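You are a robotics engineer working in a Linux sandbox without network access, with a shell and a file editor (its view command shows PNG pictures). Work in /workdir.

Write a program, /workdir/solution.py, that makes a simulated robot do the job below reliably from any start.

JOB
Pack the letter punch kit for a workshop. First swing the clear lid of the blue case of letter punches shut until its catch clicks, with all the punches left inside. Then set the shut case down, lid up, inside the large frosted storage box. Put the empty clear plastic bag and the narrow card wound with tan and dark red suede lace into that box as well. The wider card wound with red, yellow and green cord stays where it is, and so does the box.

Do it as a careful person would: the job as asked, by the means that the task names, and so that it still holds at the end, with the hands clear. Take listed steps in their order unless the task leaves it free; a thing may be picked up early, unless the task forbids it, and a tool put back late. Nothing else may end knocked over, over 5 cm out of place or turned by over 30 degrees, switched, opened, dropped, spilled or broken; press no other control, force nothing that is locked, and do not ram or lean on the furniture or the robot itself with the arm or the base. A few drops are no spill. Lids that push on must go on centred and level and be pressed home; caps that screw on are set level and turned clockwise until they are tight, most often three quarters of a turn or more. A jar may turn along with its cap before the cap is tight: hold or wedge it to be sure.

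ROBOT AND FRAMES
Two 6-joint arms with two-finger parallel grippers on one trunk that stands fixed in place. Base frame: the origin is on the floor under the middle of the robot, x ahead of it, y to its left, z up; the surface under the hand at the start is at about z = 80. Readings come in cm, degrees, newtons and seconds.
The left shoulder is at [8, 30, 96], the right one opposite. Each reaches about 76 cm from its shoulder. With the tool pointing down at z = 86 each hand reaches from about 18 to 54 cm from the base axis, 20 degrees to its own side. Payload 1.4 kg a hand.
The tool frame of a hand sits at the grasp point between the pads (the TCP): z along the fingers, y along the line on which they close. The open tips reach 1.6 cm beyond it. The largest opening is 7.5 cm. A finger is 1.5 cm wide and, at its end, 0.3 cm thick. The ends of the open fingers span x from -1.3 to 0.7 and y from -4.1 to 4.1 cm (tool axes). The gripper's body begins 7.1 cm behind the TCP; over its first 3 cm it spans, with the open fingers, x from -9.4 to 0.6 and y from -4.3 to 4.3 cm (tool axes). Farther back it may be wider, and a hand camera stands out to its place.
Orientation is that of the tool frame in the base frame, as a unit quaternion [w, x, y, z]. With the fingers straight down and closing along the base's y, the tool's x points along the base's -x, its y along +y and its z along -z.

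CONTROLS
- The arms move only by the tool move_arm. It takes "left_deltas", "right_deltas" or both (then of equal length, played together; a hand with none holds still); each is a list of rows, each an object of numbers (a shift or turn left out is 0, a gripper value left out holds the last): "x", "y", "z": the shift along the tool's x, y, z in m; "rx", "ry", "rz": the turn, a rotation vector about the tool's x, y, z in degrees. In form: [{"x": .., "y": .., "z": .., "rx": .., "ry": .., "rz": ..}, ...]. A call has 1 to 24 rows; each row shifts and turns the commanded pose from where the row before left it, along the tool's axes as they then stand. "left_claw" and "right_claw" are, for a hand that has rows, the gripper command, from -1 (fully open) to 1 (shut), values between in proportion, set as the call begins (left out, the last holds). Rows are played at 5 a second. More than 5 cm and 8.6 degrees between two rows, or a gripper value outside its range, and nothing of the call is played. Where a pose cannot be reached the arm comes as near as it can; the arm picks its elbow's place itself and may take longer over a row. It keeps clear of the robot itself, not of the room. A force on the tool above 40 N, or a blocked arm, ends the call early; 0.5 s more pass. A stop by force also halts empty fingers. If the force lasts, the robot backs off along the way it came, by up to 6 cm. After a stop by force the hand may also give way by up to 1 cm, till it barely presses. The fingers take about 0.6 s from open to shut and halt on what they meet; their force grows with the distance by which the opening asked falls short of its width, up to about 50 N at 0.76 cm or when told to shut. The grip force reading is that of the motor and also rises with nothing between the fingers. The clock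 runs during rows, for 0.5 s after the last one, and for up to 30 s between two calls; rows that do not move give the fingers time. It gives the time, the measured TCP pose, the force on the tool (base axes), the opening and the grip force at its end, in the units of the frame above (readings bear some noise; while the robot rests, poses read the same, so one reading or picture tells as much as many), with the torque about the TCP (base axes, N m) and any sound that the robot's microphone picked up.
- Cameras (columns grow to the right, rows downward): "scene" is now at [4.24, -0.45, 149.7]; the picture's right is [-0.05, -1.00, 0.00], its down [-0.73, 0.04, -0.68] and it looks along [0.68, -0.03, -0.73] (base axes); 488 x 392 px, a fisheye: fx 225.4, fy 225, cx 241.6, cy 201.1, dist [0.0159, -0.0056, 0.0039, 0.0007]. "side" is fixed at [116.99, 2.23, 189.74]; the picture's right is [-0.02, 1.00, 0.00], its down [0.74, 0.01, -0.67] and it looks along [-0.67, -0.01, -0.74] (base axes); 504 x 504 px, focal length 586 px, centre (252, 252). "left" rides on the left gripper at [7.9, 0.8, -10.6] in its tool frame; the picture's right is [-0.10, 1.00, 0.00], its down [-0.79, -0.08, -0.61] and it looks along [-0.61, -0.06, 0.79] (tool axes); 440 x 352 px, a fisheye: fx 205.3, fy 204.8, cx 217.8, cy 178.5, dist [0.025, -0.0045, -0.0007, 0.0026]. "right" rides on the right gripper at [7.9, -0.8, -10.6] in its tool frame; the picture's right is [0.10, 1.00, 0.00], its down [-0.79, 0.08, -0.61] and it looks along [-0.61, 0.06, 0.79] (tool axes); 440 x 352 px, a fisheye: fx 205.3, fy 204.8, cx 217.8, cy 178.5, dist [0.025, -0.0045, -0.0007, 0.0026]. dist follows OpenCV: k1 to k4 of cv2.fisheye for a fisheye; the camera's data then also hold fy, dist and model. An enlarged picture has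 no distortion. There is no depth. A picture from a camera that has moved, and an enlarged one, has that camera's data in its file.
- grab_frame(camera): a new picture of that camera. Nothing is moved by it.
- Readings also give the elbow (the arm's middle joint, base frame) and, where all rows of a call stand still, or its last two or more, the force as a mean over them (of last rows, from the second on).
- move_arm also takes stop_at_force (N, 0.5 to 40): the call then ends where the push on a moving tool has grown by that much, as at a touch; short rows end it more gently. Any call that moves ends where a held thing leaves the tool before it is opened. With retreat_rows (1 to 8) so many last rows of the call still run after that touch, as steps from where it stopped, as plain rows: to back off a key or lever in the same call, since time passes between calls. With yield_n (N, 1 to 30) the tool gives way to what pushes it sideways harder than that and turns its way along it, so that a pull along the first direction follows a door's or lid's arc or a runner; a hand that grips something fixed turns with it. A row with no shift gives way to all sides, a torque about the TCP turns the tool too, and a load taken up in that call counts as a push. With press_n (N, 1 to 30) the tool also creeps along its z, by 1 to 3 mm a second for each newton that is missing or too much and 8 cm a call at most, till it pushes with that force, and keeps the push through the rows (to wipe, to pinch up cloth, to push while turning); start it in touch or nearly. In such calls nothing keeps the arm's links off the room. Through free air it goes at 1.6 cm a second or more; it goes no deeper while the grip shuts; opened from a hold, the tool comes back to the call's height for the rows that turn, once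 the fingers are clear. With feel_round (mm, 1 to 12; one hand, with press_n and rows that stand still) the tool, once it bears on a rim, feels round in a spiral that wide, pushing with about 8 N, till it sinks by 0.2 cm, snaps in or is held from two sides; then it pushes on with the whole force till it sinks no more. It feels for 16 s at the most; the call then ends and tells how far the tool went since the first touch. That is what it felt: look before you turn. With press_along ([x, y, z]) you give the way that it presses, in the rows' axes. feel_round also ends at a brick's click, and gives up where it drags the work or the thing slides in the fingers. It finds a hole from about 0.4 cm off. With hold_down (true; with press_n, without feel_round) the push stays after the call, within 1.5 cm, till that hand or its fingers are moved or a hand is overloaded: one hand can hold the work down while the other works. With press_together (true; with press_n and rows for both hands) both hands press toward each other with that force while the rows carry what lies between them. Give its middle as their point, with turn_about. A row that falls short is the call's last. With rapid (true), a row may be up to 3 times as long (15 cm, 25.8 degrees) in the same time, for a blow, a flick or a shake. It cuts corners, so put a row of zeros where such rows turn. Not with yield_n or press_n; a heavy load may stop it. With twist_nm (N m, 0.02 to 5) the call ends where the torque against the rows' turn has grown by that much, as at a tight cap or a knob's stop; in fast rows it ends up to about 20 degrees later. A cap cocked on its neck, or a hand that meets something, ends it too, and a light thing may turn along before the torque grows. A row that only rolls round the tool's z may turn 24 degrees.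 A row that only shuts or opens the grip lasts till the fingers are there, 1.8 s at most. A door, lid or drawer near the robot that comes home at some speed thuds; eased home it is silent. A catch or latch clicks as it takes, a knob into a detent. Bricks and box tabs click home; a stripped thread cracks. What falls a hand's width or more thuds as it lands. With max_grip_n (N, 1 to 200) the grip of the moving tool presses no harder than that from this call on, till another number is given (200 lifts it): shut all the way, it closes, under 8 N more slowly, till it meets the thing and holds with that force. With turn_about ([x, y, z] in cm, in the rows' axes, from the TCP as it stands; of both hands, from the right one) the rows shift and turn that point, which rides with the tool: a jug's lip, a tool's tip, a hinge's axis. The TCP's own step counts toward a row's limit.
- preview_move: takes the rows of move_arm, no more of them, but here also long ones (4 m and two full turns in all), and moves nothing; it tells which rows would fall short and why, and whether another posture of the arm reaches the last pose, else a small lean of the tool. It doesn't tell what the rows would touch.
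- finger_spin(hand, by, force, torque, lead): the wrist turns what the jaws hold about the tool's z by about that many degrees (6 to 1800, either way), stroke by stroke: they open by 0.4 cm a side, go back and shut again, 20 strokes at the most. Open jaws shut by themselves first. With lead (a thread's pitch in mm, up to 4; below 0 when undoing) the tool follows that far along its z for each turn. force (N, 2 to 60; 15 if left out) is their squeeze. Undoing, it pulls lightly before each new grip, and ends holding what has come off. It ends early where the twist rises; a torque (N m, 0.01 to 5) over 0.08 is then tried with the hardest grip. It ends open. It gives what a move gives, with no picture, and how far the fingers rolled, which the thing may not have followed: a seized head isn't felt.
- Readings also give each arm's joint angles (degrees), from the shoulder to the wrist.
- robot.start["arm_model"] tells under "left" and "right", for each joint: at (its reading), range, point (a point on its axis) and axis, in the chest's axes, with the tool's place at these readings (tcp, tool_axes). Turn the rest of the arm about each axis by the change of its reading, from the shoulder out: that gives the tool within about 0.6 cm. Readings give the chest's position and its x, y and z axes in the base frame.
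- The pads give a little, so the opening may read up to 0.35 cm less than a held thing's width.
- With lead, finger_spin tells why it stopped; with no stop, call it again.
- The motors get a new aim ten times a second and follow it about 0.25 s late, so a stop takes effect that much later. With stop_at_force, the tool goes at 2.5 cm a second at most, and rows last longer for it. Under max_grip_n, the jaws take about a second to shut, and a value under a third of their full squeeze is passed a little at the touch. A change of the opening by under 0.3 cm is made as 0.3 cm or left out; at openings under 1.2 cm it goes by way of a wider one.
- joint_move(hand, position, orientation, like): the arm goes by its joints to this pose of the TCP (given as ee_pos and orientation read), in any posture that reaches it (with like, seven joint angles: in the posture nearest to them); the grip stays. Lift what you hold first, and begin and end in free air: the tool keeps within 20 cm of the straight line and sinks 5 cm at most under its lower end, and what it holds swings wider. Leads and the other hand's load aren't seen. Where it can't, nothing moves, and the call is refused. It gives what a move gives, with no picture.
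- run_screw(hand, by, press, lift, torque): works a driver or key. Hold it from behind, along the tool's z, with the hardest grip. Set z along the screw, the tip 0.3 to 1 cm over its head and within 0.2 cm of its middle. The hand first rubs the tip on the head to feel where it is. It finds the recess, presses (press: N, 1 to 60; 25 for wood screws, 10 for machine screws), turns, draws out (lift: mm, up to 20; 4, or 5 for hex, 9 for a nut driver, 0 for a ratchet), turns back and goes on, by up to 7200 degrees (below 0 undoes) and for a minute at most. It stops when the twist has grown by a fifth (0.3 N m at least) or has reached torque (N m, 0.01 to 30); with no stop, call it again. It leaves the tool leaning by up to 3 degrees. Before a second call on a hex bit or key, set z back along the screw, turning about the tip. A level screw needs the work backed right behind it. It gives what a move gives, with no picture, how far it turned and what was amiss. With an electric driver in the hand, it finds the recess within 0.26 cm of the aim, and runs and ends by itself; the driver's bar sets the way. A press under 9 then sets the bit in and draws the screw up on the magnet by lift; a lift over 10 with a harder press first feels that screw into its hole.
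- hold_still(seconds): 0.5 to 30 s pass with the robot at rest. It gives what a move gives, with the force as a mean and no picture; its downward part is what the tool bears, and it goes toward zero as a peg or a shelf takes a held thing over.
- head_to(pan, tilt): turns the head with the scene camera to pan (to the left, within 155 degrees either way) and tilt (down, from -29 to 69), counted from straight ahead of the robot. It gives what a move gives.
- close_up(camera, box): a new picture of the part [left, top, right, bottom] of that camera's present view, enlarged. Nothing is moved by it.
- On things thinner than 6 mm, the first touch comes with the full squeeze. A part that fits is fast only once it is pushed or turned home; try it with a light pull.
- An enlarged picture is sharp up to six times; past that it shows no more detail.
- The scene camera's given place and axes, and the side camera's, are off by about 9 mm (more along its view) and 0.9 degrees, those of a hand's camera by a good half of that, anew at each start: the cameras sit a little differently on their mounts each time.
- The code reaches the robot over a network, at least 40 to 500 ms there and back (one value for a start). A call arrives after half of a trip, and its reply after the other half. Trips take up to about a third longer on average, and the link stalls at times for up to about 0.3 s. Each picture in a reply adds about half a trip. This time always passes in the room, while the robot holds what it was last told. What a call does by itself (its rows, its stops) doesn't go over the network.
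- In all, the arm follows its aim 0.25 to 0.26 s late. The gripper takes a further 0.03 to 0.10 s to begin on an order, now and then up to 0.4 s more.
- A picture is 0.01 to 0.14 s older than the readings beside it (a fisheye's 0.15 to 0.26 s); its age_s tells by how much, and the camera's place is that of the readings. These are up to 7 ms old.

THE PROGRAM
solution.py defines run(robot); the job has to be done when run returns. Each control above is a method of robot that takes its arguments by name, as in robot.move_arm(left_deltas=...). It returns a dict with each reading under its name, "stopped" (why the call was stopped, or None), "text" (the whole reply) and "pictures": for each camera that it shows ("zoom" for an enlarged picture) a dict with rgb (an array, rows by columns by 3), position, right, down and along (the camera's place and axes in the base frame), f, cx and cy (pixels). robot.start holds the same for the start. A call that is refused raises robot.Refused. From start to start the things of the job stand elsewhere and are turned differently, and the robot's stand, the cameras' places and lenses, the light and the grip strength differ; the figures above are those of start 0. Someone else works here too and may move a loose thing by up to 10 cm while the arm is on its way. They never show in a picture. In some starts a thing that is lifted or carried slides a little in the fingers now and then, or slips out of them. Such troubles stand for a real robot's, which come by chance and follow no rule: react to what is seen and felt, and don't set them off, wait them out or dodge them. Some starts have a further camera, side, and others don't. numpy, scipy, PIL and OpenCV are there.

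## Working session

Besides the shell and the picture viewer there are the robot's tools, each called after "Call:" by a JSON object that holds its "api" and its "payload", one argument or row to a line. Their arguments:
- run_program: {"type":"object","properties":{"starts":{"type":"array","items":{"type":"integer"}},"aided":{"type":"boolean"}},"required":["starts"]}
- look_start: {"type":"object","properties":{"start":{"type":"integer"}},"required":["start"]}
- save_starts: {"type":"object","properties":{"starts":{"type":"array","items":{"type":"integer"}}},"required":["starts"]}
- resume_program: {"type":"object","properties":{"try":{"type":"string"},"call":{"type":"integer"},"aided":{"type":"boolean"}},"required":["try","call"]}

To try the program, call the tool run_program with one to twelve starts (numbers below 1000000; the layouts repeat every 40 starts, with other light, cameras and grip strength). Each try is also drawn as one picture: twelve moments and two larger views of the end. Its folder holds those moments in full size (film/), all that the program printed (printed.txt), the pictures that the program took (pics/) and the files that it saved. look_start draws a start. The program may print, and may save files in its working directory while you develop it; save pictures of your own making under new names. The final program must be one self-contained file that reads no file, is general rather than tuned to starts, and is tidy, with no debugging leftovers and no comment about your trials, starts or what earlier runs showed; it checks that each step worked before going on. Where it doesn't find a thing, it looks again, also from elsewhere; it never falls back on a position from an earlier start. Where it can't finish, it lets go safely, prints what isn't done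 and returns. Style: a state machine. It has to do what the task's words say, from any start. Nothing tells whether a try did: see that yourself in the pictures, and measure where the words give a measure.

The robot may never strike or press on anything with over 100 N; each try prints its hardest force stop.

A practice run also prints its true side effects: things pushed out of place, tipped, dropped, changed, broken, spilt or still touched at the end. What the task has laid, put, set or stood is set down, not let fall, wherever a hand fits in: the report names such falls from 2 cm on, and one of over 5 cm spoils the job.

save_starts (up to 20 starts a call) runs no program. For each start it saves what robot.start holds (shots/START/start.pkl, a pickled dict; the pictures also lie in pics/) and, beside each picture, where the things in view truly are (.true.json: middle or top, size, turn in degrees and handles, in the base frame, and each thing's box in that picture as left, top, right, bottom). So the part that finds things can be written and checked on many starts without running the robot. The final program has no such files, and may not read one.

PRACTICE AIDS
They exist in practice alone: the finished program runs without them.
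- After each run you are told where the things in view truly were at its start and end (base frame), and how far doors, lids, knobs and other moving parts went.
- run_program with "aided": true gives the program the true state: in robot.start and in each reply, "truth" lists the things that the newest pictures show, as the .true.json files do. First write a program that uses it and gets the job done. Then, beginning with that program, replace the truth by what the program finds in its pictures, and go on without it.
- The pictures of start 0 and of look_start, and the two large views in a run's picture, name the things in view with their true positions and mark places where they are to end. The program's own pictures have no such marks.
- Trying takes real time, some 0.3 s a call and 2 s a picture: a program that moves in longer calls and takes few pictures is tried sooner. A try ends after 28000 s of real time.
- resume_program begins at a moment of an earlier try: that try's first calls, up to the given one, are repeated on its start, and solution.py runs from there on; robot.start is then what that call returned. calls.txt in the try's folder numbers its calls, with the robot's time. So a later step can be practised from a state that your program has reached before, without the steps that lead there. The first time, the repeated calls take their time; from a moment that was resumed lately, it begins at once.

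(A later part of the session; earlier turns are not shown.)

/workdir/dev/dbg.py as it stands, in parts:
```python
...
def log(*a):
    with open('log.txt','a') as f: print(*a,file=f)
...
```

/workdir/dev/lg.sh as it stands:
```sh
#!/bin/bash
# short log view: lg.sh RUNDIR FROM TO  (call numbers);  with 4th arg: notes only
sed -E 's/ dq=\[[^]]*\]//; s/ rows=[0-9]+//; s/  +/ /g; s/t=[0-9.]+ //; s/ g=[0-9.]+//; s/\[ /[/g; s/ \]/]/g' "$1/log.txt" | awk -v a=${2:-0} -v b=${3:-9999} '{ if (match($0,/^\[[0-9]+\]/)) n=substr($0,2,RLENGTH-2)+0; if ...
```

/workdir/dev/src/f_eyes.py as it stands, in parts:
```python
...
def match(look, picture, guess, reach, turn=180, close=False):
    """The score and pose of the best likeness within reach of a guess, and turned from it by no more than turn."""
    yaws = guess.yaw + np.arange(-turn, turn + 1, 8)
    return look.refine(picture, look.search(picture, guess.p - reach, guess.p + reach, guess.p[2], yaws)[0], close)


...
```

Call:
{"api": "run_program", "payload": {
  "starts": [135,142,143,144,145,147,148,149,150,151,152,153],
  "aided": true
}}

```text
start 135: the program ran to its end; ended at 463 s after 244 calls; force stops 0; side effects: none; picture: runs/024_start135/film.png
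truly, at the start (base frame, cm): punch case lid middle [44.1, 0.0, 85.7], turned to 105.0 degrees (shut 0.0, open 105.0); letter punch case middle [37.3, 0.0, 81.4], turned -90.0 degrees; frosted storage box top [37.5, -30.0, 80.3], turned -90.0 degrees; clear cord bag middle [37.5, 19.0, 81.2]; frosted storage box middle [37.5, -30.0, 85.2], turned -90.0 degrees; suede lace card middle [37.6, 36.9, 81.2], turned -47.0 degrees; letter punch middle [39.5, -7.5, 82.6], turned -90.0 degrees; letter punch middle [37.5, -7.5, 82.6], turned -90.0 degrees; letter punch middle [39.5, 7.5, 82.6], turned -90.0 degrees; letter punch middle [35.5, -7.5, 82.6], turned -90.0 degrees; letter punch middle [37.5, 7.5, 82.6], turned -90.0 degrees; letter punch middle [35.5, 7.5, 82.6], turned -90.0 degrees; letter punch middle [39.5, -6.0, 82.6], turned -90.0 degrees; letter punch middle [37.5, -6.0, 82.6], turned -90.0 degrees; letter punch middle [39.5, 6.0, 82.6], turned -90.0 degrees; letter punch middle [35.5, -6.0, 82.6], turned -90.0 degrees
truly, at the end (base frame, cm): punch case lid middle [37.6, -23.6, 85.1], turned to -0.0 degrees (shut 0.0, open 105.0); letter punch case middle [37.8, -23.5, 81.8], turned 90.0 degrees; frosted storage box top [37.5, -30.0, 80.3], turned -90.0 degrees; clear cord bag middle [37.1, -38.9, 80.8]; frosted storage box middle [37.5, -30.0, 85.2], turned -90.0 degrees; suede lace card middle [37.3, -39.1, 81.9], turned 178.0 degrees; letter punch middle [35.6, -31.1, 83.0], turned 90.0 degrees; letter punch middle [35.6, -29.6, 83.0], turned 90.0 degrees; letter punch middle [35.6, -28.1, 83.0], turned 90.0 degrees; letter punch middle [35.6, -26.5, 83.0], turned 90.0 degrees
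truly, parts that move: punch case lid turns from 0 (shut) to 105 (open) degrees: 105 at the start, -0 to 105 on the way, -0 at the end; spray bottle trigger turns from 0 (shut) to 20 (open) degrees: -0 at the start, -0 to -0 on the way, -0 at the end; coil winder crank turns from 0 (shut) to 360 (open) degrees: 0 at the start, 0 to 0 on the way, 0 at the end; copper wire reel turns from 0 (shut) to 360 (open) degrees: 0 at the start, 0 to 0 on the way, 0 at the end
The kit is packed.

start 142: the program ran to its end; ended at 436 s after 228 calls; force stops 0; side effects: none; picture: runs/024_start142/film.png
truly, at the start (base frame, cm): punch case lid middle [49.1, -15.0, 85.7], turned to 105.0 degrees (shut 0.0, open 105.0); letter punch case middle [42.3, -15.0, 81.4], turned -90.0 degrees; frosted storage box top [39.5, -51.9, 80.3], turned 102.0 degrees; clear cord bag middle [42.5, 4.0, 81.2]; frosted storage box middle [39.5, -51.9, 85.2], turned 102.0 degrees; suede lace card middle [47.3, 22.2, 81.2], turned -61.0 degrees; letter punch middle [44.5, -22.5, 82.6], turned -90.0 degrees; letter punch middle [40.5, -15.0, 82.6], turned -90.0 degrees; letter punch middle [40.5, -13.5, 82.6], turned -90.0 degrees; letter punch middle [44.5, -16.5, 82.6], turned -90.0 degrees; letter punch middle [42.5, -13.5, 82.6], turned -90.0 degrees; letter punch middle [44.5, -15.0, 82.6], turned -90.0 degrees; letter punch middle [40.5, -12.0, 82.6], turned -90.0 degrees; letter punch middle [44.5, -13.5, 82.6], turned -90.0 degrees; letter punch middle [42.5, -12.0, 82.6], turned -90.0 degrees; letter punch middle [40.5, -10.5, 82.6], turned -90.0 degrees
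truly, at the end (base frame, cm): punch case lid middle [42.0, -58.8, 85.1], turned to -0.0 degrees (shut 0.0, open 105.0); letter punch case middle [42.2, -58.7, 81.8], turned 103.0 degrees; frosted storage box top [39.5, -51.9, 80.3], turned 102.0 degrees; clear cord bag middle [37.6, -43.3, 80.8]; frosted storage box middle [39.5, -51.9, 85.2], turned 102.0 degrees; suede lace card middle [37.5, -43.5, 81.8], turned -173.0 degrees; letter punch middle [38.4, -51.9, 83.0], turned 103.0 degrees; letter punch middle [38.7, -53.3, 83.0], turned 103.0 degrees; letter punch middle [39.0, -54.8, 83.0], turned 103.0 degrees; letter punch middle [39.4, -56.3, 83.0], turned 103.0 degrees; letter punch middle [39.7, -57.7, 83.0], turned 103.0 degrees; letter punch middle [40.3, -51.4, 83.0], turned 103.0 degrees; letter punch middle [40.0, -59.2, 83.0], turned 103.0 degrees; letter punch middle [40.6, -52.9, 83.0], turned 103.0 degrees; letter punch middle [41.0, -54.3, 83.0], turned 103.0 degrees; letter punch middle [40.4, -60.7, 83.0], turned 103.0 degrees
truly, parts that move: punch case lid turns from 0 (shut) to 105 (open) degrees: 105 at the start, -0 to 105 on the way, -0 at the end; coil winder crank turns from 0 (shut) to 360 (open) degrees: 0 at the start, 0 to 0 on the way, 0 at the end; copper wire reel turns from 0 (shut) to 360 (open) degrees: 0 at the start, 0 to 0 on the way, 0 at the end; spray bottle trigger turns from 0 (shut) to 20 (open) degrees: -0 at the start, -0 to -0 on the way, -0 at the end; ultrasonic cleaner start key slides from 0 (shut) to 2 (open) mm: -0 at the start, -0 to -0 on the way, -0 at the end
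The kit is packed.

start 143: the program ran to its end; ended at 620 s after 311 calls; force stops 0; side effects: none; picture: runs/024_start143/film.png
truly, at the start (base frame, cm): punch case lid middle [49.1, 10.0, 85.7], turned to 105.0 degrees (shut 0.0, open 105.0); letter punch case middle [42.3, 10.0, 81.4], turned -90.0 degrees; frosted storage box top [37.2, -17.5, 80.3], turned 94.0 degrees; clear cord bag middle [42.5, 29.0, 81.2]; frosted storage box middle [37.2, -17.5, 85.2], turned 94.0 degrees; suede lace card middle [46.8, 52.7, 81.2], turned 156.0 degrees; letter punch middle [40.5, 17.5, 82.6], turned -90.0 degrees; letter punch middle [42.5, 17.5, 82.6], turned -90.0 degrees; letter punch middle [44.5, 17.5, 82.6], turned -90.0 degrees; letter punch middle [40.5, 16.0, 82.6], turned -90.0 degrees; letter punch middle [42.5, 16.0, 82.6], turned -90.0 degrees; letter punch middle [44.5, 16.0, 82.6], turned -90.0 degrees; letter punch middle [40.5, 14.5, 82.6], turned -90.0 degrees; letter punch middle [42.5, 14.5, 82.6], turned -90.0 degrees; letter punch middle [44.5, 14.5, 82.6], turned -90.0 degrees; letter punch middle [40.5, 13.0, 82.6], turned -90.0 degrees
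truly, at the end (base frame, cm): punch case lid middle [37.4, -10.9, 85.1], turned to -0.0 degrees (shut 0.0, open 105.0); letter punch case middle [37.6, -10.8, 81.8], turned 94.0 degrees; frosted storage box top [37.2, -17.5, 80.3], turned 94.0 degrees; clear cord bag middle [33.3, -26.7, 81.2]; frosted storage box middle [37.2, -17.5, 85.2], turned 94.0 degrees; suede lace card middle [37.4, -26.2, 81.7], turned 179.0 degrees
truly, parts that move: punch case lid turns from 0 (shut) to 105 (open) degrees: 105 at the start, -0 to 105 on the way, -0 at the end; coil winder crank turns from 0 (shut) to 360 (open) degrees: 0 at the start, 0 to 0 on the way, 0 at the end; copper wire reel turns from 0 (shut) to 360 (open) degrees: 0 at the start, 0 to 0 on the way, 0 at the end; spray bottle trigger turns from 0 (shut) to 20 (open) degrees: -0 at the start, -0 to -0 on the way, -0 at the end; ultrasonic cleaner lid turns from 0 (shut) to 98 (open) degrees: -0 at the start, -0 to -0 on the way, -0 at the end
The kit is packed.

start 144: the program ran to its end; ended at 575 s after 261 calls; force stops 0; side effects: none; picture: runs/024_start144/film.png
truly, at the start (base frame, cm): punch case lid middle [49.1, 5.0, 85.7], turned to 105.0 degrees (shut 0.0, open 105.0); letter punch case middle [42.3, 5.0, 81.4], turned -90.0 degrees; frosted storage box top [39.0, -28.8, 80.3], turned 71.0 degrees; clear cord bag middle [42.5, 24.0, 81.2]; frosted storage box middle [39.0, -28.8, 85.2], turned 71.0 degrees; suede lace card middle [45.8, 43.9, 81.2], turned -146.0 degrees; letter punch middle [40.5, 12.5, 82.6], turned -90.0 degrees; letter punch middle [42.5, 12.5, 82.6], turned -90.0 degrees; letter punch middle [44.5, 12.5, 82.6], turned -90.0 degrees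; letter punch middle [40.5, 11.0, 82.6], turned -90.0 degrees; letter punch middle [42.5, 11.0, 82.6], turned -90.0 degrees; letter punch middle [44.5, 11.0, 82.6], turned -90.0 degrees; letter punch middle [40.5, 9.5, 82.6], turned -90.0 degrees; letter punch middle [42.5, 9.5, 82.6], turned -90.0 degrees; letter punch middle [44.5, 9.5, 82.6], turned -90.0 degrees; letter punch middle [40.5, 8.0, 82.6], turned -90.0 degrees
truly, at the end (base frame, cm): punch case lid middle [41.5, -22.9, 85.1], turned to -0.0 degrees (shut 0.0, open 105.0); letter punch case middle [41.3, -22.9, 81.8], turned -109.0 degrees; frosted storage box top [39.0, -28.8, 80.3], turned 71.0 degrees; clear cord bag middle [37.7, -38.4, 80.8]; frosted storage box middle [39.0, -28.8, 85.2], turned 71.0 degrees; suede lace card middle [36.2, -37.5, 81.7], turned -20.0 degrees; letter punch middle [37.1, -29.4, 83.0], turned -109.0 degrees; letter punch middle [39.0, -30.1, 83.0], turned -109.0 degrees; letter punch middle [37.6, -28.0, 83.0], turned -109.0 degrees
truly, parts that move: punch case lid turns from 0 (shut) to 105 (open) degrees: 105 at the start, -0 to 105 on the way, -0 at the end; coil winder crank turns from 0 (shut) to 360 (open) degrees: 0 at the start, 0 to 0 on the way, 0 at the end; copper wire reel turns from 0 (shut) to 360 (open) degrees: 0 at the start, 0 to 0 on the way, 0 at the end; spray bottle trigger turns from 0 (shut) to 20 (open) degrees: -0 at the start, -0 to -0 on the way, -0 at the end; ultrasonic cleaner start key slides from 0 (shut) to 2 (open) mm: -0 at the start, -0 to -0 on the way, -0 at the end
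The kit is packed.

start 145: the program ran to its end; ended at 532 s after 250 calls; force stops 0; side effects: none; picture: runs/024_start145/film.png
truly, at the start (base frame, cm): punch case lid middle [49.1, 10.0, 85.7], turned to 105.0 degrees (shut 0.0, open 105.0); letter punch case middle [42.3, 10.0, 81.4], turned -90.0 degrees; frosted storage box top [42.5, -27.1, 80.3], turned 103.0 degrees; clear cord bag middle [42.5, 29.0, 81.2]; frosted storage box middle [42.5, -27.1, 85.2], turned 103.0 degrees; suede lace card middle [47.3, 50.3, 81.2], turned 50.0 degrees; letter punch middle [40.5, 17.5, 82.6], turned -90.0 degrees; letter punch middle [42.5, 17.5, 82.6], turned -90.0 degrees; letter punch middle [44.5, 17.5, 82.6], turned -90.0 degrees; letter punch middle [40.5, 16.0, 82.6], turned -90.0 degrees; letter punch middle [42.5, 16.0, 82.6], turned -90.0 degrees; letter punch middle [44.5, 16.0, 82.6], turned -90.0 degrees; letter punch middle [40.5, 14.5, 82.6], turned -90.0 degrees; letter punch middle [42.5, 14.5, 82.6], turned -90.0 degrees; letter punch middle [44.5, 14.5, 82.6], turned -90.0 degrees; letter punch middle [40.5, 13.0, 82.6], turned -90.0 degrees
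truly, at the end (base frame, cm): punch case lid middle [41.7, -21.0, 85.1], turned to -0.0 degrees (shut 0.0, open 105.0); letter punch case middle [41.5, -21.0, 81.8], turned -78.0 degrees; frosted storage box top [42.5, -27.1, 80.3], turned 103.0 degrees; clear cord bag middle [42.0, -37.1, 80.8]; frosted storage box middle [42.5, -27.1, 85.2], turned 103.0 degrees; suede lace card middle [43.9, -36.3, 81.9], turned -171.0 degrees
truly, parts that move: punch case lid turns from 0 (shut) to 105 (open) degrees: 105 at the start, -0 to 105 on the way, -0 at the end; coil winder crank turns from 0 (shut) to 360 (open) degrees: 0 at the start, 0 to 0 on the way, 0 at the end; copper wire reel turns from 0 (shut) to 360 (open) degrees: 0 at the start, 0 to 0 on the way, 0 at the end; punch guide turns from 0 (shut) to 100 (open) degrees: -0 at the start, -0 to -0 on the way, -0 at the end; spray bottle trigger turns from 0 (shut) to 20 (open) degrees: -0 at the start, -0 to -0 on the way, -0 at the end; ultrasonic cleaner start key slides from 0 (shut) to 2 (open) mm: -0 at the start, -0 to -0 on the way, -0 at the end
The kit is packed.

start 147: the program ran to its end; ended at 513 s after 244 calls; force stops 0; side effects: none; picture: runs/024_start147/film.png
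truly, at the start (base frame, cm): punch case lid middle [49.1, 5.0, 85.7], turned to 105.0 degrees (shut 0.0, open 105.0); letter punch case middle [42.3, 5.0, 81.4], turned -90.0 degrees; frosted storage box top [40.6, -32.1, 80.3], turned -105.0 degrees; clear cord bag middle [42.5, 24.0, 81.2]; frosted storage box middle [40.6, -32.1, 85.2], turned -105.0 degrees; suede lace card middle [44.3, 46.1, 81.2], turned 115.0 degrees; letter punch middle [40.5, 12.5, 82.6], turned -90.0 degrees; letter punch middle [42.5, 12.5, 82.6], turned -90.0 degrees; letter punch middle [44.5, 12.5, 82.6], turned -90.0 degrees; letter punch middle [40.5, 11.0, 82.6], turned -90.0 degrees; letter punch middle [42.5, 11.0, 82.6], turned -90.0 degrees; letter punch middle [44.5, 11.0, 82.6], turned -90.0 degrees; letter punch middle [40.5, 9.5, 82.6], turned -90.0 degrees; letter punch middle [42.5, 9.5, 82.6], turned -90.0 degrees; letter punch middle [44.5, 9.5, 82.6], turned -90.0 degrees; letter punch middle [40.5, 8.0, 82.6], turned -90.0 degrees
truly, at the end (base frame, cm): punch case lid middle [42.0, -25.5, 85.1], turned to -0.0 degrees (shut 0.0, open 105.0); letter punch case middle [41.8, -25.5, 81.8], turned -106.0 degrees; frosted storage box top [40.6, -32.1, 80.3], turned -105.0 degrees; clear cord bag middle [38.1, -41.1, 80.8]; frosted storage box middle [40.6, -32.1, 85.2], turned -105.0 degrees; suede lace card middle [38.4, -40.4, 81.8], turned -16.0 degrees; letter punch middle [38.0, -32.2, 83.0], turned -106.0 degrees; letter punch middle [38.4, -30.8, 83.0], turned -105.0 degrees
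truly, parts that move: punch case lid turns from 0 (shut) to 105 (open) degrees: 105 at the start, -0 to 105 on the way, -0 at the end; coil winder crank turns from 0 (shut) to 360 (open) degrees: 0 at the start, 0 to 0 on the way, 0 at the end; copper wire reel turns from 0 (shut) to 360 (open) degrees: 0 at the start, 0 to 0 on the way, 0 at the end; spray bottle trigger turns from 0 (shut) to 20 (open) degrees: -0 at the start, -0 to -0 on the way, -0 at the end
The kit is packed.

start 148: the program ran to its end; ended at 514 s after 221 calls; force stops 0; side effects: none; picture: runs/024_start148/film.png
truly, at the start (base frame, cm): punch case lid middle [49.1, -15.0, 85.7], turned to 105.0 degrees (shut 0.0, open 105.0); letter punch case middle [42.3, -15.0, 81.4], turned -90.0 degrees; frosted storage box top [40.5, -53.9, 80.3], turned -72.0 degrees; clear cord bag middle [42.5, 4.0, 81.2]; frosted storage box middle [40.5, -53.9, 85.2], turned -72.0 degrees; suede lace card middle [48.3, 20.7, 81.2], turned 85.0 degrees; letter punch middle [40.5, -22.5, 82.6], turned -90.0 degrees; letter punch middle [42.5, -22.5, 82.6], turned -90.0 degrees; letter punch middle [44.5, -22.5, 82.6], turned -90.0 degrees; letter punch middle [40.5, -21.0, 82.6], turned -90.0 degrees; letter punch middle [42.5, -21.0, 82.6], turned -90.0 degrees; letter punch middle [44.5, -21.0, 82.6], turned -90.0 degrees; letter punch middle [40.5, -19.5, 82.6], turned -90.0 degrees; letter punch middle [42.5, -19.5, 82.6], turned -90.0 degrees; letter punch middle [44.5, -19.5, 82.6], turned -90.0 degrees; letter punch middle [40.5, -18.0, 82.6], turned -90.0 degrees
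truly, at the end (base frame, cm): punch case lid middle [43.0, -60.4, 85.1], turned to -0.0 degrees (shut 0.0, open 105.0); letter punch case middle [43.1, -60.4, 81.8], turned 108.0 degrees; frosted storage box top [40.5, -53.9, 80.3], turned -72.0 degrees; clear cord bag middle [37.1, -46.9, 81.0]; frosted storage box middle [40.5, -53.9, 85.2], turned -72.0 degrees; suede lace card middle [37.7, -45.5, 81.9], turned -168.0 degrees; letter punch middle [38.7, -53.9, 83.0], turned 108.0 degrees; letter punch middle [39.2, -55.3, 83.0], turned 108.0 degrees; letter punch middle [39.6, -56.8, 83.0], turned 108.0 degrees; letter punch middle [40.1, -58.2, 83.0], turned 108.0 degrees; letter punch middle [40.6, -53.3, 83.0], turned 108.0 degrees; letter punch middle [40.6, -59.6, 83.0], turned 108.0 degrees; letter punch middle [41.1, -54.7, 83.0], turned 108.0 degrees; letter punch middle [41.5, -56.1, 83.0], turned 108.0 degrees; letter punch middle [41.1, -61.1, 83.0], turned 108.0 degrees; letter punch middle [42.0, -57.6, 83.0], turned 108.0 degrees
truly, parts that move: punch case lid turns from 0 (shut) to 105 (open) degrees: 105 at the start, -0 to 105 on the way, -0 at the end; coil winder crank turns from 0 (shut) to 360 (open) degrees: 0 at the start, 0 to 0 on the way, 0 at the end; copper wire reel turns from 0 (shut) to 360 (open) degrees: 0 at the start, 0 to 0 on the way, 0 at the end; spray bottle trigger turns from 0 (shut) to 20 (open) degrees: -0 at the start, -0 to -0 on the way, -0 at the end
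The kit is packed.

start 149: the program ran to its end; ended at 578 s after 291 calls; force stops 0; side effects: none; picture: runs/024_start149/film.png
truly, at the start (base frame, cm): punch case lid middle [49.1, 0.0, 85.7], turned to 105.0 degrees (shut 0.0, open 105.0); letter punch case middle [42.3, 0.0, 81.4], turned -90.0 degrees; frosted storage box top [45.1, -43.3, 80.3], turned -95.0 degrees; clear cord bag middle [42.5, 19.0, 81.2]; frosted storage box middle [45.1, -43.3, 85.2], turned -95.0 degrees; suede lace card middle [35.3, 44.9, 81.2], turned 172.0 degrees; letter punch middle [40.5, 7.5, 82.6], turned -90.0 degrees; letter punch middle [42.5, 7.5, 82.6], turned -90.0 degrees; letter punch middle [44.5, 7.5, 82.6], turned -90.0 degrees; letter punch middle [40.5, 6.0, 82.6], turned -90.0 degrees; letter punch middle [42.5, 6.0, 82.6], turned -90.0 degrees; letter punch middle [44.5, 6.0, 82.6], turned -90.0 degrees; letter punch middle [40.5, -7.5, 82.6], turned -90.0 degrees; letter punch middle [40.5, 4.5, 82.6], turned -90.0 degrees; letter punch middle [42.5, -7.5, 82.6], turned -90.0 degrees; letter punch middle [42.5, 4.5, 82.6], turned -90.0 degrees
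truly, at the end (base frame, cm): punch case lid middle [46.0, -37.3, 85.1], turned to -0.0 degrees (shut 0.0, open 105.0); letter punch case middle [45.8, -37.3, 81.8], turned -96.0 degrees; frosted storage box top [45.1, -43.3, 80.3], turned -95.0 degrees; clear cord bag middle [43.1, -52.9, 80.7]; frosted storage box middle [45.1, -43.3, 85.2], turned -95.0 degrees; suede lace card middle [44.0, -51.6, 81.8], turned 170.0 degrees; letter punch middle [43.3, -44.6, 83.0], turned -96.0 degrees; letter punch middle [43.4, -43.1, 83.0], turned -96.0 degrees; letter punch middle [43.6, -41.6, 83.0], turned -96.0 degrees
truly, parts that move: punch case lid turns from 0 (shut) to 105 (open) degrees: 105 at the start, -0 to 105 on the way, -0 at the end; coil winder crank turns from 0 (shut) to 360 (open) degrees: 0 at the start, 0 to 0 on the way, 0 at the end; copper wire reel turns from 0 (shut) to 360 (open) degrees: 0 at the start, 0 to 0 on the way, 0 at the end; punch guide turns from 0 (shut) to 100 (open) degrees: -0 at the start, -0 to -0 on the way, -0 at the end; hole press ram slides from 0 (shut) to 28 (open) mm: 0 at the start, 0 to 0 on the way, 0 at the end; spray bottle trigger turns from 0 (shut) to 20 (open) degrees: -0 at the start, -0 to -0 on the way, -0 at the end; ultrasonic cleaner start key slides from 0 (shut) to 2 (open) mm: -0 at the start, -0 to -0 on the way, -0 at the end
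The kit is packed.

start 150: the program ran to its end; ended at 494 s after 267 calls; force stops 0; side effects: none; picture: runs/024_start150/film.png
truly, at the start (base frame, cm): punch case lid middle [54.1, 0.0, 85.7], turned to 105.0 degrees (shut 0.0, open 105.0); letter punch case middle [47.3, 0.0, 81.4], turned -90.0 degrees; frosted storage box top [45.2, -38.2, 80.3], turned -83.0 degrees; clear cord bag middle [47.5, 19.0, 81.2]; frosted storage box middle [45.2, -38.2, 85.2], turned -83.0 degrees; suede lace card middle [50.1, 43.1, 81.2], turned 21.0 degrees; letter punch middle [45.5, 7.5, 82.6], turned -90.0 degrees; letter punch middle [45.5, -7.5, 82.6], turned -90.0 degrees; letter punch middle [47.5, 7.5, 82.6], turned -90.0 degrees; letter punch middle [47.5, -7.5, 82.6], turned -90.0 degrees; letter punch middle [49.5, 7.5, 82.6], turned -90.0 degrees; letter punch middle [45.5, 6.0, 82.6], turned -90.0 degrees; letter punch middle [49.5, -7.5, 82.6], turned -90.0 degrees; letter punch middle [45.5, -6.0, 82.6], turned -90.0 degrees; letter punch middle [47.5, 6.0, 82.6], turned -90.0 degrees; letter punch middle [47.5, -6.0, 82.6], turned -90.0 degrees
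truly, at the end (base frame, cm): punch case lid middle [44.9, -32.1, 85.1], turned to -0.0 degrees (shut 0.0, open 105.0); letter punch case middle [44.8, -32.1, 81.8], turned -83.0 degrees; clear cord bag middle [48.2, -46.8, 80.8]; frosted storage box middle [45.2, -38.2, 85.2], turned -83.0 degrees; suede lace card middle [46.6, -46.4, 81.9], turned -175.0 degrees; letter punch middle [43.8, -39.8, 83.0], turned -83.0 degrees; letter punch middle [43.6, -38.3, 83.0], turned -83.0 degrees; letter punch middle [43.4, -36.8, 83.0], turned -84.0 degrees
truly, parts that move: punch case lid turns from 0 (shut) to 105 (open) degrees: 105 at the start, -0 to 105 on the way, -0 at the end; coil winder crank turns from 0 (shut) to 360 (open) degrees: 0 at the start, 0 to 0 on the way, 0 at the end; copper wire reel turns from 0 (shut) to 360 (open) degrees: 0 at the start, 0 to 0 on the way, 0 at the end; spray bottle trigger turns from 0 (shut) to 20 (open) degrees: -0 at the start, -0 to -0 on the way, -0 at the end; ultrasonic cleaner start key slides from 0 (shut) to 2 (open) mm: -0 at the start, -0 to -0 on the way, -0 at the end; punch guide turns from 0 (shut) to 100 (open) degrees: -0 at the start, -0 to -0 on the way, -0 at the end
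The kit is packed.

start 151: the program ran to its end; ended at 497 s after 251 calls; force stops 0; side effects: none; picture: runs/024_start151/film.png
truly, at the start (base frame, cm): punch case lid middle [44.1, 5.0, 85.7], turned to 105.0 degrees (shut 0.0, open 105.0); letter punch case middle [37.3, 5.0, 81.4], turned -90.0 degrees; frosted storage box top [38.0, -23.5, 80.3], turned -102.0 degrees; clear cord bag middle [37.5, 24.0, 81.2]; frosted storage box middle [38.0, -23.5, 85.2], turned -102.0 degrees; suede lace card middle [39.0, 43.8, 81.2], turned -159.0 degrees; letter punch middle [39.5, 12.5, 82.6], turned -90.0 degrees; letter punch middle [37.5, 12.5, 82.6], turned -90.0 degrees; letter punch middle [35.5, 12.5, 82.6], turned -90.0 degrees; letter punch middle [39.5, 11.0, 82.6], turned -90.0 degrees; letter punch middle [37.5, 11.0, 82.6], turned -90.0 degrees; letter punch middle [35.5, 11.0, 82.6], turned -90.0 degrees; letter punch middle [39.5, 9.5, 82.6], turned -90.0 degrees; letter punch middle [37.5, 9.5, 82.6], turned -90.0 degrees; letter punch middle [35.5, 9.5, 82.6], turned -90.0 degrees; letter punch middle [39.5, 8.0, 82.6], turned -90.0 degrees
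truly, at the end (base frame, cm): punch case lid middle [40.2, -17.4, 85.1], turned to -0.0 degrees (shut 0.0, open 105.0); letter punch case middle [40.0, -17.4, 81.8], turned -102.0 degrees; frosted storage box top [38.0, -23.5, 80.3], turned -102.0 degrees; clear cord bag middle [34.5, -31.4, 80.9]; frosted storage box middle [38.0, -23.5, 85.2], turned -102.0 degrees; suede lace card middle [35.4, -31.3, 81.8], turned 166.0 degrees
truly, parts that move: punch case lid turns from 0 (shut) to 105 (open) degrees: 105 at the start, -0 to 105 on the way, -0 at the end; coil winder crank turns from 0 (shut) to 360 (open) degrees: 0 at the start, 0 to 0 on the way, 0 at the end; copper wire reel turns from 0 (shut) to 360 (open) degrees: 0 at the start, 0 to 0 on the way, 0 at the end; spray bottle trigger turns from 0 (shut) to 20 (open) degrees: -0 at the start, -0 to -0 on the way, -0 at the end; ultrasonic cleaner start key slides from 0 (shut) to 2 (open) mm: -0 at the start, -0 to -0 on the way, -0 at the end
The kit is packed.

start 152: the program ran to its end; ended at 536 s after 275 calls; force stops 0; side effects: none; picture: runs/024_start152/film.png
truly, at the start (base frame, cm): punch case lid middle [54.1, 0.0, 85.7], turned to 105.0 degrees (shut 0.0, open 105.0); letter punch case middle [47.3, 0.0, 81.4], turned -90.0 degrees; frosted storage box top [46.9, -31.8, 80.3], turned -109.0 degrees; clear cord bag middle [47.5, 19.0, 81.2]; frosted storage box middle [46.9, -31.8, 85.2], turned -109.0 degrees; suede lace card middle [50.8, 41.1, 81.2], turned 105.0 degrees; letter punch middle [45.5, 7.5, 82.6], turned -90.0 degrees; letter punch middle [47.5, 7.5, 82.6], turned -90.0 degrees; letter punch middle [49.5, 7.5, 82.6], turned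 -90.0 degrees; letter punch middle [45.5, 6.0, 82.6], turned -90.0 degrees; letter punch middle [47.5, 6.0, 82.6], turned -90.0 degrees; letter punch middle [49.5, 6.0, 82.6], turned -90.0 degrees; letter punch middle [45.5, 4.5, 82.6], turned -90.0 degrees; letter punch middle [47.5, 4.5, 82.6], turned -90.0 degrees; letter punch middle [45.5, -7.5, 82.6], turned -90.0 degrees; letter punch middle [49.5, 4.5, 82.6], turned -90.0 degrees
truly, at the end (base frame, cm): punch case lid middle [51.1, -26.0, 85.1], turned to -0.0 degrees (shut 0.0, open 105.0); letter punch case middle [50.9, -26.0, 81.8], turned -112.0 degrees; frosted storage box top [46.8, -32.1, 80.3], turned -108.0 degrees; clear cord bag middle [41.3, -39.0, 81.1]; frosted storage box middle [46.8, -32.1, 85.2], turned -108.0 degrees; suede lace card middle [43.7, -41.3, 81.8], turned 156.0 degrees
truly, parts that move: punch case lid turns from 0 (shut) to 105 (open) degrees: 105 at the start, -0 to 105 on the way, -0 at the end; coil winder crank turns from 0 (shut) to 360 (open) degrees: 0 at the start, 0 to 0 on the way, 0 at the end; copper wire reel turns from 0 (shut) to 360 (open) degrees: 0 at the start, 0 to 0 on the way, 0 at the end; spray bottle trigger turns from 0 (shut) to 20 (open) degrees: -0 at the start, -0 to -0 on the way, -0 at the end
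The kit is packed.

start 153: the program ran to its end; ended at 524 s after 267 calls; force stops 0; side effects: none; picture: runs/024_start153/film.png
truly, at the start (base frame, cm): punch case lid middle [44.1, 10.0, 85.7], turned to 105.0 degrees (shut 0.0, open 105.0); letter punch case middle [37.3, 10.0, 81.4], turned -90.0 degrees; frosted storage box top [37.9, -26.0, 80.3], turned -81.0 degrees; clear cord bag middle [37.5, 29.0, 81.2]; frosted storage box middle [37.9, -26.0, 85.2], turned -81.0 degrees; suede lace card middle [36.4, 40.7, 81.2], turned -85.0 degrees; letter punch middle [39.5, 17.5, 82.6], turned -90.0 degrees; letter punch middle [37.5, 17.5, 82.6], turned -90.0 degrees; letter punch middle [35.5, 17.5, 82.6], turned -90.0 degrees; letter punch middle [39.5, 16.0, 82.6], turned -90.0 degrees; letter punch middle [37.5, 16.0, 82.6], turned -90.0 degrees; letter punch middle [35.5, 16.0, 82.6], turned -90.0 degrees; letter punch middle [39.5, 14.5, 82.6], turned -90.0 degrees; letter punch middle [37.5, 14.5, 82.6], turned -90.0 degrees; letter punch middle [35.5, 14.5, 82.6], turned -90.0 degrees; letter punch middle [39.5, 13.0, 82.6], turned -90.0 degrees
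truly, at the end (base frame, cm): punch case lid middle [36.3, -20.2, 85.1], turned to -0.0 degrees (shut 0.0, open 105.0); letter punch case middle [36.2, -20.3, 81.8], turned -82.0 degrees; frosted storage box top [37.9, -26.0, 80.3], turned -81.0 degrees; clear cord bag middle [39.5, -34.7, 80.8]; frosted storage box middle [37.9, -26.0, 85.2], turned -81.0 degrees; suede lace card middle [39.0, -35.2, 81.7], turned -174.0 degrees; letter punch middle [35.5, -28.0, 83.0], turned -82.0 degrees; letter punch middle [35.2, -26.5, 83.0], turned -82.0 degrees; letter punch middle [35.0, -25.0, 83.0], turned -82.0 degrees; letter punch middle [37.4, -27.7, 83.0], turned -82.0 degrees
truly, parts that move: punch case lid turns from 0 (shut) to 105 (open) degrees: 105 at the start, -0 to 105 on the way, -0 at the end; coil winder crank turns from 0 (shut) to 360 (open) degrees: 0 at the start, 0 to 0 on the way, 0 at the end; copper wire reel turns from 0 (shut) to 360 (open) degrees: 0 at the start, 0 to 0 on the way, 0 at the end
The kit is packed.
```

```bash
cd /workdir; cat dev/moved.py; python3 dev/moved.py runs/02[0-4]_* 2>&1 | tail -30
```

```text
import re,sys,glob,json
for d in sys.argv[1:]:
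    last={};held=None;cur=None
    for l in open(d+'/log.txt'):
        if l.startswith('== APPROACH'): cur=l.split()[2].upper()
        if l.startswith('== GRASP'): held=cur
        for m in re.finditer(r'(CASE|BAG|BOX|CARD) \[\[([^\]]*)\]',l):
            p=[float(v) for v in m[2].split(',')]
            if m[1] in last and m[1]!=held:
                dd=sum((a-b)**2 for a,b in zip(p,last[m[1]]))**.5
                if dd>0.7: print(d,l[:6],m[1],last[m[1]],p,'held',held)
            last[m[1]]=p
        if l.startswith('== DECIDE'): held=None
runs/022_start123 [267]  BAG [37.8, -46.6, 81.6] [39.2, -47.6, 81.0] held CARD
runs/022_start124 [333]  BAG [40.5, -34.2, 82.1] [38.5, -35.0, 81.0] held CARD
runs/022_start125 [329]  BAG [36.0, -19.8, 81.7] [37.9, -18.8, 80.8] held CARD
runs/022_start126 [213]  BAG [46.0, -36.4, 81.7] [45.2, -36.3, 80.8] held CARD
runs/022_start128 [221]  BAG [37.6, -37.7, 81.9] [40.1, -37.8, 80.7] held CARD
runs/022_start129 [263]  BAG [37.0, -38.1, 82.0] [40.5, -38.0, 81.0] held CARD
runs/022_start130 [250]  BAG [41.8, -29.6, 82.2] [38.8, -30.5, 82.0] held CARD
runs/022_start131 [219]  BAG [42.0, -46.5, 81.9] [43.1, -45.7, 80.9] held CARD
runs/023_start119 [351]  BAG [41.1, -17.1, 83.3] [43.8, -16.0, 81.4] held CARD
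runs/023_start127 [347]  BAG [38.2, -31.5, 81.9] [34.7, -32.3, 81.0] held CARD
runs/023_start132 [245]  BAG [41.4, -38.0, 81.9] [41.1, -37.9, 80.8] held CARD
runs/023_start133 [305]  BAG [36.3, -12.3, 81.8] [37.4, -11.7, 80.7] held CARD
runs/023_start134 [299]  BAG [43.4, -27.8, 82.0] [42.4, -28.5, 80.8] held CARD
runs/023_start136 [299]  BAG [40.3, -31.4, 81.9] [39.6, -31.7, 80.8] held CARD
runs/023_start137 [357]  BAG [43.4, -21.5, 81.8] [45.3, -21.9, 80.8] held CARD
runs/023_start138 [221]  BAG [39.5, -39.6, 82.1] [37.6, -38.8, 80.9] held CARD
runs/023_start139 [257]  BAG [37.1, -42.1, 81.6] [38.4, -43.6, 81.0] held CARD
runs/023_start140 [228]  BAG [42.4, -56.5, 82.1] [42.6, -56.2, 80.8] held CARD
runs/023_start141 [372]  BAG [51.3, -22.0, 81.9] [53.7, -20.1, 81.1] held CARD
runs/024_start135 [241]  BAG [37.4, -39.2, 82.1] [37.1, -38.9, 80.8] held CARD
runs/024_start142 [225]  BAG [38.3, -43.0, 81.8] [37.6, -43.3, 80.8] held CARD
runs/024_start143 [308]  BAG [36.8, -26.5, 82.0] [33.3, -26.7, 81.2] held CARD
runs/024_start144 [255]  BAG [35.8, -37.5, 81.9] [37.7, -38.4, 80.8] held CARD
runs/024_start145 [247]  BAG [43.6, -36.0, 81.8] [42.0, -37.1, 80.8] held CARD
runs/024_start147 [241]  BAG [38.1, -41.2, 81.8] [38.1, -41.1, 80.8] held CARD
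runs/024_start149 [285]  BAG [44.0, -53.1, 81.9] [43.1, -52.9, 80.7] held CARD
runs/024_start150 [251]  BAG [46.6, -46.2, 82.1] [48.2, -46.8, 80.8] held CARD
runs/024_start151 [248]  BAG [36.4, -31.7, 82.3] [34.5, -31.4, 80.9] held CARD
runs/024_start152 [269]  BAG [43.6, -40.7, 82.1] [41.3, -39.0, 81.1] held CARD
runs/024_start153 [264]  BAG [40.4, -34.1, 81.7] [39.5, -34.7, 80.8] held CARD
```

```bash
cd /workdir; python3 dev/moved.py runs/01[5-9]_* runs/02[0-4]_* 2>&1 | grep -vE 'BAG .* held CARD' | cut -c1-140 | tail -40; cat dev/injA.py dev/injB.py
```

```text
runs/016_start9 [206]  CASE [35.5, -22.6, 81.8] [34.7, -21.7, 81.8] held BAG
runs/018_start37 [322]  CASE [38.2, -28.8, 81.8] [36.8, -29.2, 81.8] held BAG
runs/019_start38 [44] p CASE [47.3, 0.0, 81.4] [48.1, 0.0, 81.4] held None
runs/022_start119 [779]  CASE [39.4, -20.7, 81.8] [38.9, -21.8, 81.8] held BAG
runs/022_start119 [779]  BOX [39.4, -27.0, 85.2] [39.1, -28.1, 85.2] held BAG

_done=Counter()
_sd=Job.set_down
def _drop(self):
    t=self.transfer
    if t.into_box and not _done[t.kind]:
        _done[t.kind]+=1
        goal=t.release_pose(); inward=(self.bench.box.p-t.target.p)*[1,1,0]*(0.3 if t.kind is CASE else 0)
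        t.hand.come_down(goal.moved(inward+(4.0+t.kind.sag)*UP),1.5)
        log('INJECT drop'); t.hand.grip(t.kind.release)
        return State.RECOVER
    return _sd(self)
Job.set_down=_drop
_sv=Eyes.survey
def _miss(self,camera,bench,last_box,expected):
    if camera is self.scene and _done['survey']<4:
        _done['survey']+=1
        if _done['survey']<4: return
        _sv(self,camera,bench,last_box,expected); bench.things.pop(CARD,None); bench.things.pop(CASE,None); bench.things.pop(BAG,None); bench.box=None; log('INJECT miss')
    else:
        _sv(self,camera,bench,last_box,expected)
        if camera is not self.scene: log('SEARCH gives',_fmt(bench.box),{k.name:_fmt(v) for k,v in bench.things.items()})
Eyes.survey=_miss

_done=Counter()
_ap=Job.approach
def _moved(self):
    t=self.transfer;_done[t.kind]+=1
    if _done[t.kind]==1: t.source=t.source.moved(np.array([-4.0,6.5,0]));log('INJECT moved before')
    return _ap(self)
Job.approach=_moved
_fh=Eyes.from_hand
def _late(self,hand,kind,guess,look,near):
    seen=_fh(self,hand,kind,guess,look,near)
    if seen is not None and not near and _done[kind]==2: log('INJECT moved late');seen=seen.moved(np.array([-4.0,4.0,0]))
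    return seen
Eyes.from_hand=_late
_sd=Job.set_down
def _short(self):
    t=self.transfer
    if t.into_box and t.kind is CASE and not _done['short']:
        _done['short']+=1;t.target=t.target.moved((self.bench.box.p-t.target.p)*[1,1,0]*0.55);log('INJECT short')
    return _sd(self)
Job.set_down=_short
```

```bash
cd /workdir; cat > dev/anom.py <<'E'
import re,sys
from collections import Counter
for d in sys.argv[1:]:
    prev=None;ev=[];mins={};kind='';last=''
    def lo(k,v): mins[k]=min(mins.get(k,9),v)
    blk=[]
    for l in open(d+'/log.txt'):
        if l.startswith('=='):
            w=l.split();s=w[1]
            if s=='APPROACH': kind=w[2]
            if s=='RECOVER': ev.append(f'R:{kind}@{prev}')
            if s=='SEARCH': ev.append('SEARCH')
            if s=='ALIGN' and prev=='GRASP': ev.append('re:'+kind)
            if s=='SHUT_LID': ev.append('lid')
            if s=='RELEASE' and prev!='SET_DOWN': ev.append('rel@'+prev)
            prev=s
        m=re.match(r'\s+> (calibrated|hand box|hand label|hand card|hand case|hand bag|held) (\S+)',l)
        if m: lo(m[1].replace('hand ','h'),float(m[2]))
        m=re.match(r'\s+> plan \w+ \S+ (\S+)',l)
        if m: lo('plan',float(m[1]))
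        if 'out of reach' in l: ev.append('reach')
    lim=dict(calibrated=.68,hbox=.62,hlabel=.62,hcard=.55,hcase=.6,hbag=.55,held=.45,plan=.3)
    c=Counter(ev); c['lid']-=1
    print(d.split('/')[-1],{k:v for k,v in c.items() if v},{k:v for k,v in mins.items() if v<lim[k]})
E
python3 dev/anom.py runs/02[2-4]_*
```

```text
022_start112 {'re:case': 1, 'reach': 1} {'hcard': 0.54}
022_start117 {'R:card@LIFT': 1} {'held': 0.43}
022_start119 {'SEARCH': 17, 're:case': 1, 'R:bag@APPROACH': 3, 'R:bag@GRASP': 7, 're:bag': 5} {'plan': 0.28, 'hlabel': 0.61, 'hbag': 0.11}
022_start123 {'R:card@LIFT': 2} {}
022_start124 {'R:case@SET_DOWN': 1, 're:case': 1} {'held': 0.33}
022_start125 {'re:case': 1} {}
022_start126 {} {}
022_start127 {'R:case@APPROACH': 11} {'plan': 0.2, 'hlabel': 0.52}
022_start128 {} {}
022_start129 {'re:case': 1} {}
022_start130 {'reach': 1, 'SEARCH': 1} {'hcase': 0.59}
022_start131 {} {}
023_start119 {'SEARCH': 4, 're:case': 1} {}
023_start127 {'R:case@LIFT': 1} {}
023_start132 {'re:case': 1} {}
023_start133 {'R:case@LIFT': 1} {'hbox': 0.59}
023_start134 {} {}
023_start135 {'re:case': 2, 're:card': 55, 'R:card@GRASP': 11} {'hbox': 0.59}
023_start136 {} {}
023_start137 {'R:case@APPROACH': 2, 'R:bag@LIFT': 1} {'hcase': 0.59, 'hlabel': 0.43}
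023_start138 {} {}
023_start139 {} {}
023_start140 {} {}
023_start141 {'SEARCH': 2, 'R:case@LIFT': 2} {}
024_start135 {'R:card@LIFT': 1} {'hbox': 0.58}
024_start142 {'re:case': 1} {}
024_start143 {'reach': 1} {}
024_start144 {} {'hbox': 0.6}
024_start145 {} {}
024_start147 {} {'hbox': 0.6}
024_start148 {} {}
024_start149 {'R:card@LIFT': 1} {}
024_start150 {'SEARCH': 1} {}
024_start151 {} {}
024_start152 {} {'hbox': 0.47}
024_start153 {'SEARCH': 2, 'R:bag@CARRY': 1} {}
```

```bash
cd /workdir; W=150 dev/lg.sh runs/023_start137 35 130 n | grep -vE '> box|> bag|> card' | head -50; echo; W=150 dev/lg.sh runs/024_start152 35 300 n | grep -E 'hand box|> box|APPROACH|set down' | head -20; echo;  W=150 dev/lg.sh runs/024_start153 100 300 n | grep -vE 'align|hand label|hand card' | head -60
```

```text
[38] TRUTH LID [[47.4, 0.1, 84.7], -0.0]
 > case 0.37 <45.05 -2.63 80.00 y24.0> 0.88 <47.70 -1.04 80.00 y-1.2> 0.96
 > plan case 0.31 0.64
== APPROACH case left src [47.7 -1. 80.] -1 tgt [46. -6. 80.] 90 table tilt 40
 > hand wide 0.59 <55.14 -13.48 80.00 y14.5>
 > hand case 0.59 <55.09 -13.23 80.00 y14.0>
 > hand label 0.43 <55.38 -13.98 79.23 y13.9 t[2.2 -0.1]>
== RECOVER
== SURVEY
 > case 0.37 <45.07 -2.65 80.00 y24.0> 0.88 <47.70 -1.03 80.00 y-1.3> 0.95
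 > plan case 0.31 0.64
== APPROACH case left src [47.7 -1. 80.] -1 tgt [46. -6. 80.] 90 table tilt 40
 > hand wide 0.59 <54.66 -11.21 80.00 y13.1>
 > hand case 0.60 <54.74 -11.50 80.00 y13.1>
 > hand label 0.43 <54.83 -11.55 79.22 y17.8 t[14.9 -0.4]>
== RECOVER
== SURVEY
 > case 0.37 <45.05 -2.65 80.00 y24.0> 0.88 <47.69 -1.04 80.00 y-1.2> 0.98
 > plan case 0.31 0.64
== APPROACH case left src [47.7 -1. 80.] -1 tgt [46. -6. 80.] 90 table tilt 40
 > hand wide 0.62 <47.20 0.37 80.00 y-2.5>
 > hand case 0.63 <47.26 0.34 80.00 y-2.4>
 > hand label 0.87 <47.15 0.42 79.74 y-2.3 t[0.9 1.6]>
== ALIGN
 > hand label 0.95 <47.75 0.25 79.87 y-1.8 t[-0.4 0.3]>
 > align 4.20 0.28 [0.25 -0.35 -2.23] [-1.47 -0.46 0.11]
 > hand label 0.90 <47.78 0.23 79.84 y-1.6 t[-0.5 0.5]>
 > align 2.70 0.04 [0.04 0.07 -1.08] [-0.24 0.52 0.44]
 > hand label 0.88 <47.80 0.20 79.83 y-1.6 t[-0.7 0.4]>
 > align 1.60 0.02 [0.01 -0.02 -0.85] [-0.38 0.4 0.35]
 > hand label 0.79 <47.74 0.21 79.83 y-1.8 t[-0.7 0.8]>
 > align 0.80 -0.01 [-0.02 -0.09 -0.14] [-0.44 0.55 0.17]
== GRASP
 > grasped [0.05 0.06 2.58]
== LIFT
== CARRY
== SET_DOWN
 > set down [1.38 -0.6 -0.3]
== RELEASE
== SURVEY
[119] TRUTH LID [[46.6, -5.9, 84.7], -0.0] CASE [[46.7, -6.1, 81.4], 2.0, 0]
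 > case 0.35 <45.11 -4.98 80.00 y-67.8> 0.79 <46.84 -6.59 80.00 y90.9> 0.78
 > plan case 1.38 1.38
== SIGHT_BOX
 > hand box 0.83 <45.13 -29.73 79.86 y1.2>
== APPROACH case right src [46.8 -6.6 80.] 91 tgt [44.5 -37.4 80.3] -1 box tilt 20
 > hand wide 0.78 <46.78 -5.77 80.00 y92.9>

 > box 0.78 <45.27 -30.74 81.45 y-19.5>
 > hand box 0.82 <47.54 -32.13 79.57 y-21.9>
== APPROACH case right src [47.2 0.4 80.] -1 tgt [48.4 -25.3 80.3] -19 box tilt 25
 > box moved 0.62 0.62 <45.31 -31.11 81.20 y-18.8>
 > set down [0.39 -0.11 0.04]
 > box 0.56 <45.28 -31.19 81.15 y-18.4>
 > box 0.45 <21.93 -20.97 82.65 y-0.5>
 > box 0.30 <45.20 -55.33 80.31 y-90.4>
 > box 0.40 <21.94 -29.36 82.37 y-0.5>
== APPROACH bag left src [47.3 19.4 80.] 0 tgt [46. 0. 80.] 90 table tilt 20
 > set down [0.03 -0.01 -0.2]
 > box 0.57 <45.22 -31.19 81.18 y-18.5>
 > box 0.29 <51.94 -64.80 77.85 y-88.6>
 > box 0.30 <45.18 -10.20 81.13 y-89.9>
 > box 0.36 <21.90 -36.92 82.29 y-0.5>
 > hand box 0.53 <47.05 -32.89 80.12 y-22.4>
== APPROACH bag right src [45.4 1.8 80.] 90 tgt [43.3 -39.9 80.3] -18 box tilt 30
 > box moved 0.52 0.52 <45.23 -31.17 81.15 y-18.3>
 > set down [0.02 -0.04 0.15]
 > box 0.54 <44.83 -31.15 81.62 y-18.8>

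== CARRY
[104] TRUTH LID [[36.6, -20.9, 102.1], 0.1] CASE [[36.4, -21.1, 98.9], -82.0, 3]
 > box moved 0.87 0.87 <38.00 -23.98 81.46 y9.3>
== SET_DOWN
 > set down [0.06 0.08 0.13]
== RELEASE
== SURVEY
[121] TRUTH LID [[36.3, -20.2, 85.1], -0.0] CASE [[36.2, -20.3, 81.8], -82.0, 0]
 > box 1.03 <38.02 -24.08 81.37 y9.3>
 > case 0.24 <40.86 -20.77 80.30 y159.6> 0.81 <37.39 -18.93 80.30 y9.0> 0.81
 > card 0.74 <36.22 42.22 80.00 y-83.5>
 > bag 0.75 <37.67 30.04 80.00 y0.0>
 > plan bag 0.45 1.11
== APPROACH bag left src [37.7 30. 80.] 0 tgt [37. 3. 80.] 90 table tilt 15
 > hand bag 0.67 <37.31 28.87 80.00 y0.0>
== ALIGN
== GRASP
 > grasped [-0.08 -0.12 2.07]
== LIFT
== CARRY
== RECOVER
== SURVEY
[147] TRUTH BAG [[36.2, 3.8, 81.4], 85.2]
 > box 1.02 <38.02 -24.08 81.37 y9.3>
 > case 0.24 <40.86 -20.77 80.30 y159.4> 0.81 <37.40 -18.92 80.30 y9.0> 0.82
 > card 0.74 <36.23 42.23 80.00 y-83.5>
 > bag 0.80 <37.56 6.08 80.00 y0.0>
 > film 0.01 <36.70 -26.28 80.30 y0.0>
 > plan bag 1.84 1.84
== SIGHT_BOX
 > hand box 0.78 <38.16 -25.52 79.76 y11.3>
== APPROACH bag right src [37.6 6.1 80.] 75 tgt [40.3 -33.5 80.3] 9 box tilt 30
 > hand bag 0.77 <36.85 5.35 80.00 y0.0>
== ALIGN
== GRASP
 > grasped [-0.05 -0.12 2.2]
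== LIFT
== CARRY
[173] TRUTH BAG [[41.5, -33.8, 98.5], 102.7]
 > box moved 0.99 0.99 <38.05 -24.05 81.37 y9.4>
== SET_DOWN
 > set down [-0.05 0.02 0.04]
== RELEASE
== SURVEY
[184] TRUTH BAG [[40.4, -34.1, 81.7], 85.5]
 > box 1.01 <38.07 -24.07 81.32 y9.4>
 > case 0.25 <36.04 -12.60 80.30 y-81.8> 0.81 <37.40 -18.92 80.30 y8.9> 0.81
 > card 0.74 <36.21 42.23 80.00 y-83.4>
 > bag 0.59 <59.21 56.95 80.00 y0.0>
 > film 0.12 <41.84 -32.42 80.30 y0.0>
 > plan card -0.14 0.98
== APPROACH card left src [36.2 42.2 80.] -83 tgt [37. 3. 80.] -120 table tilt 15
 > hand wide 0.78 <35.63 40.49 80.00 y-83.9>
== ALIGN
== GRASP
 > grasped [-0.17 -0.91 2.23]
== LIFT
== CARRY
== SET_DOWN
 > set down [0.02 0.02 -0.7]
```

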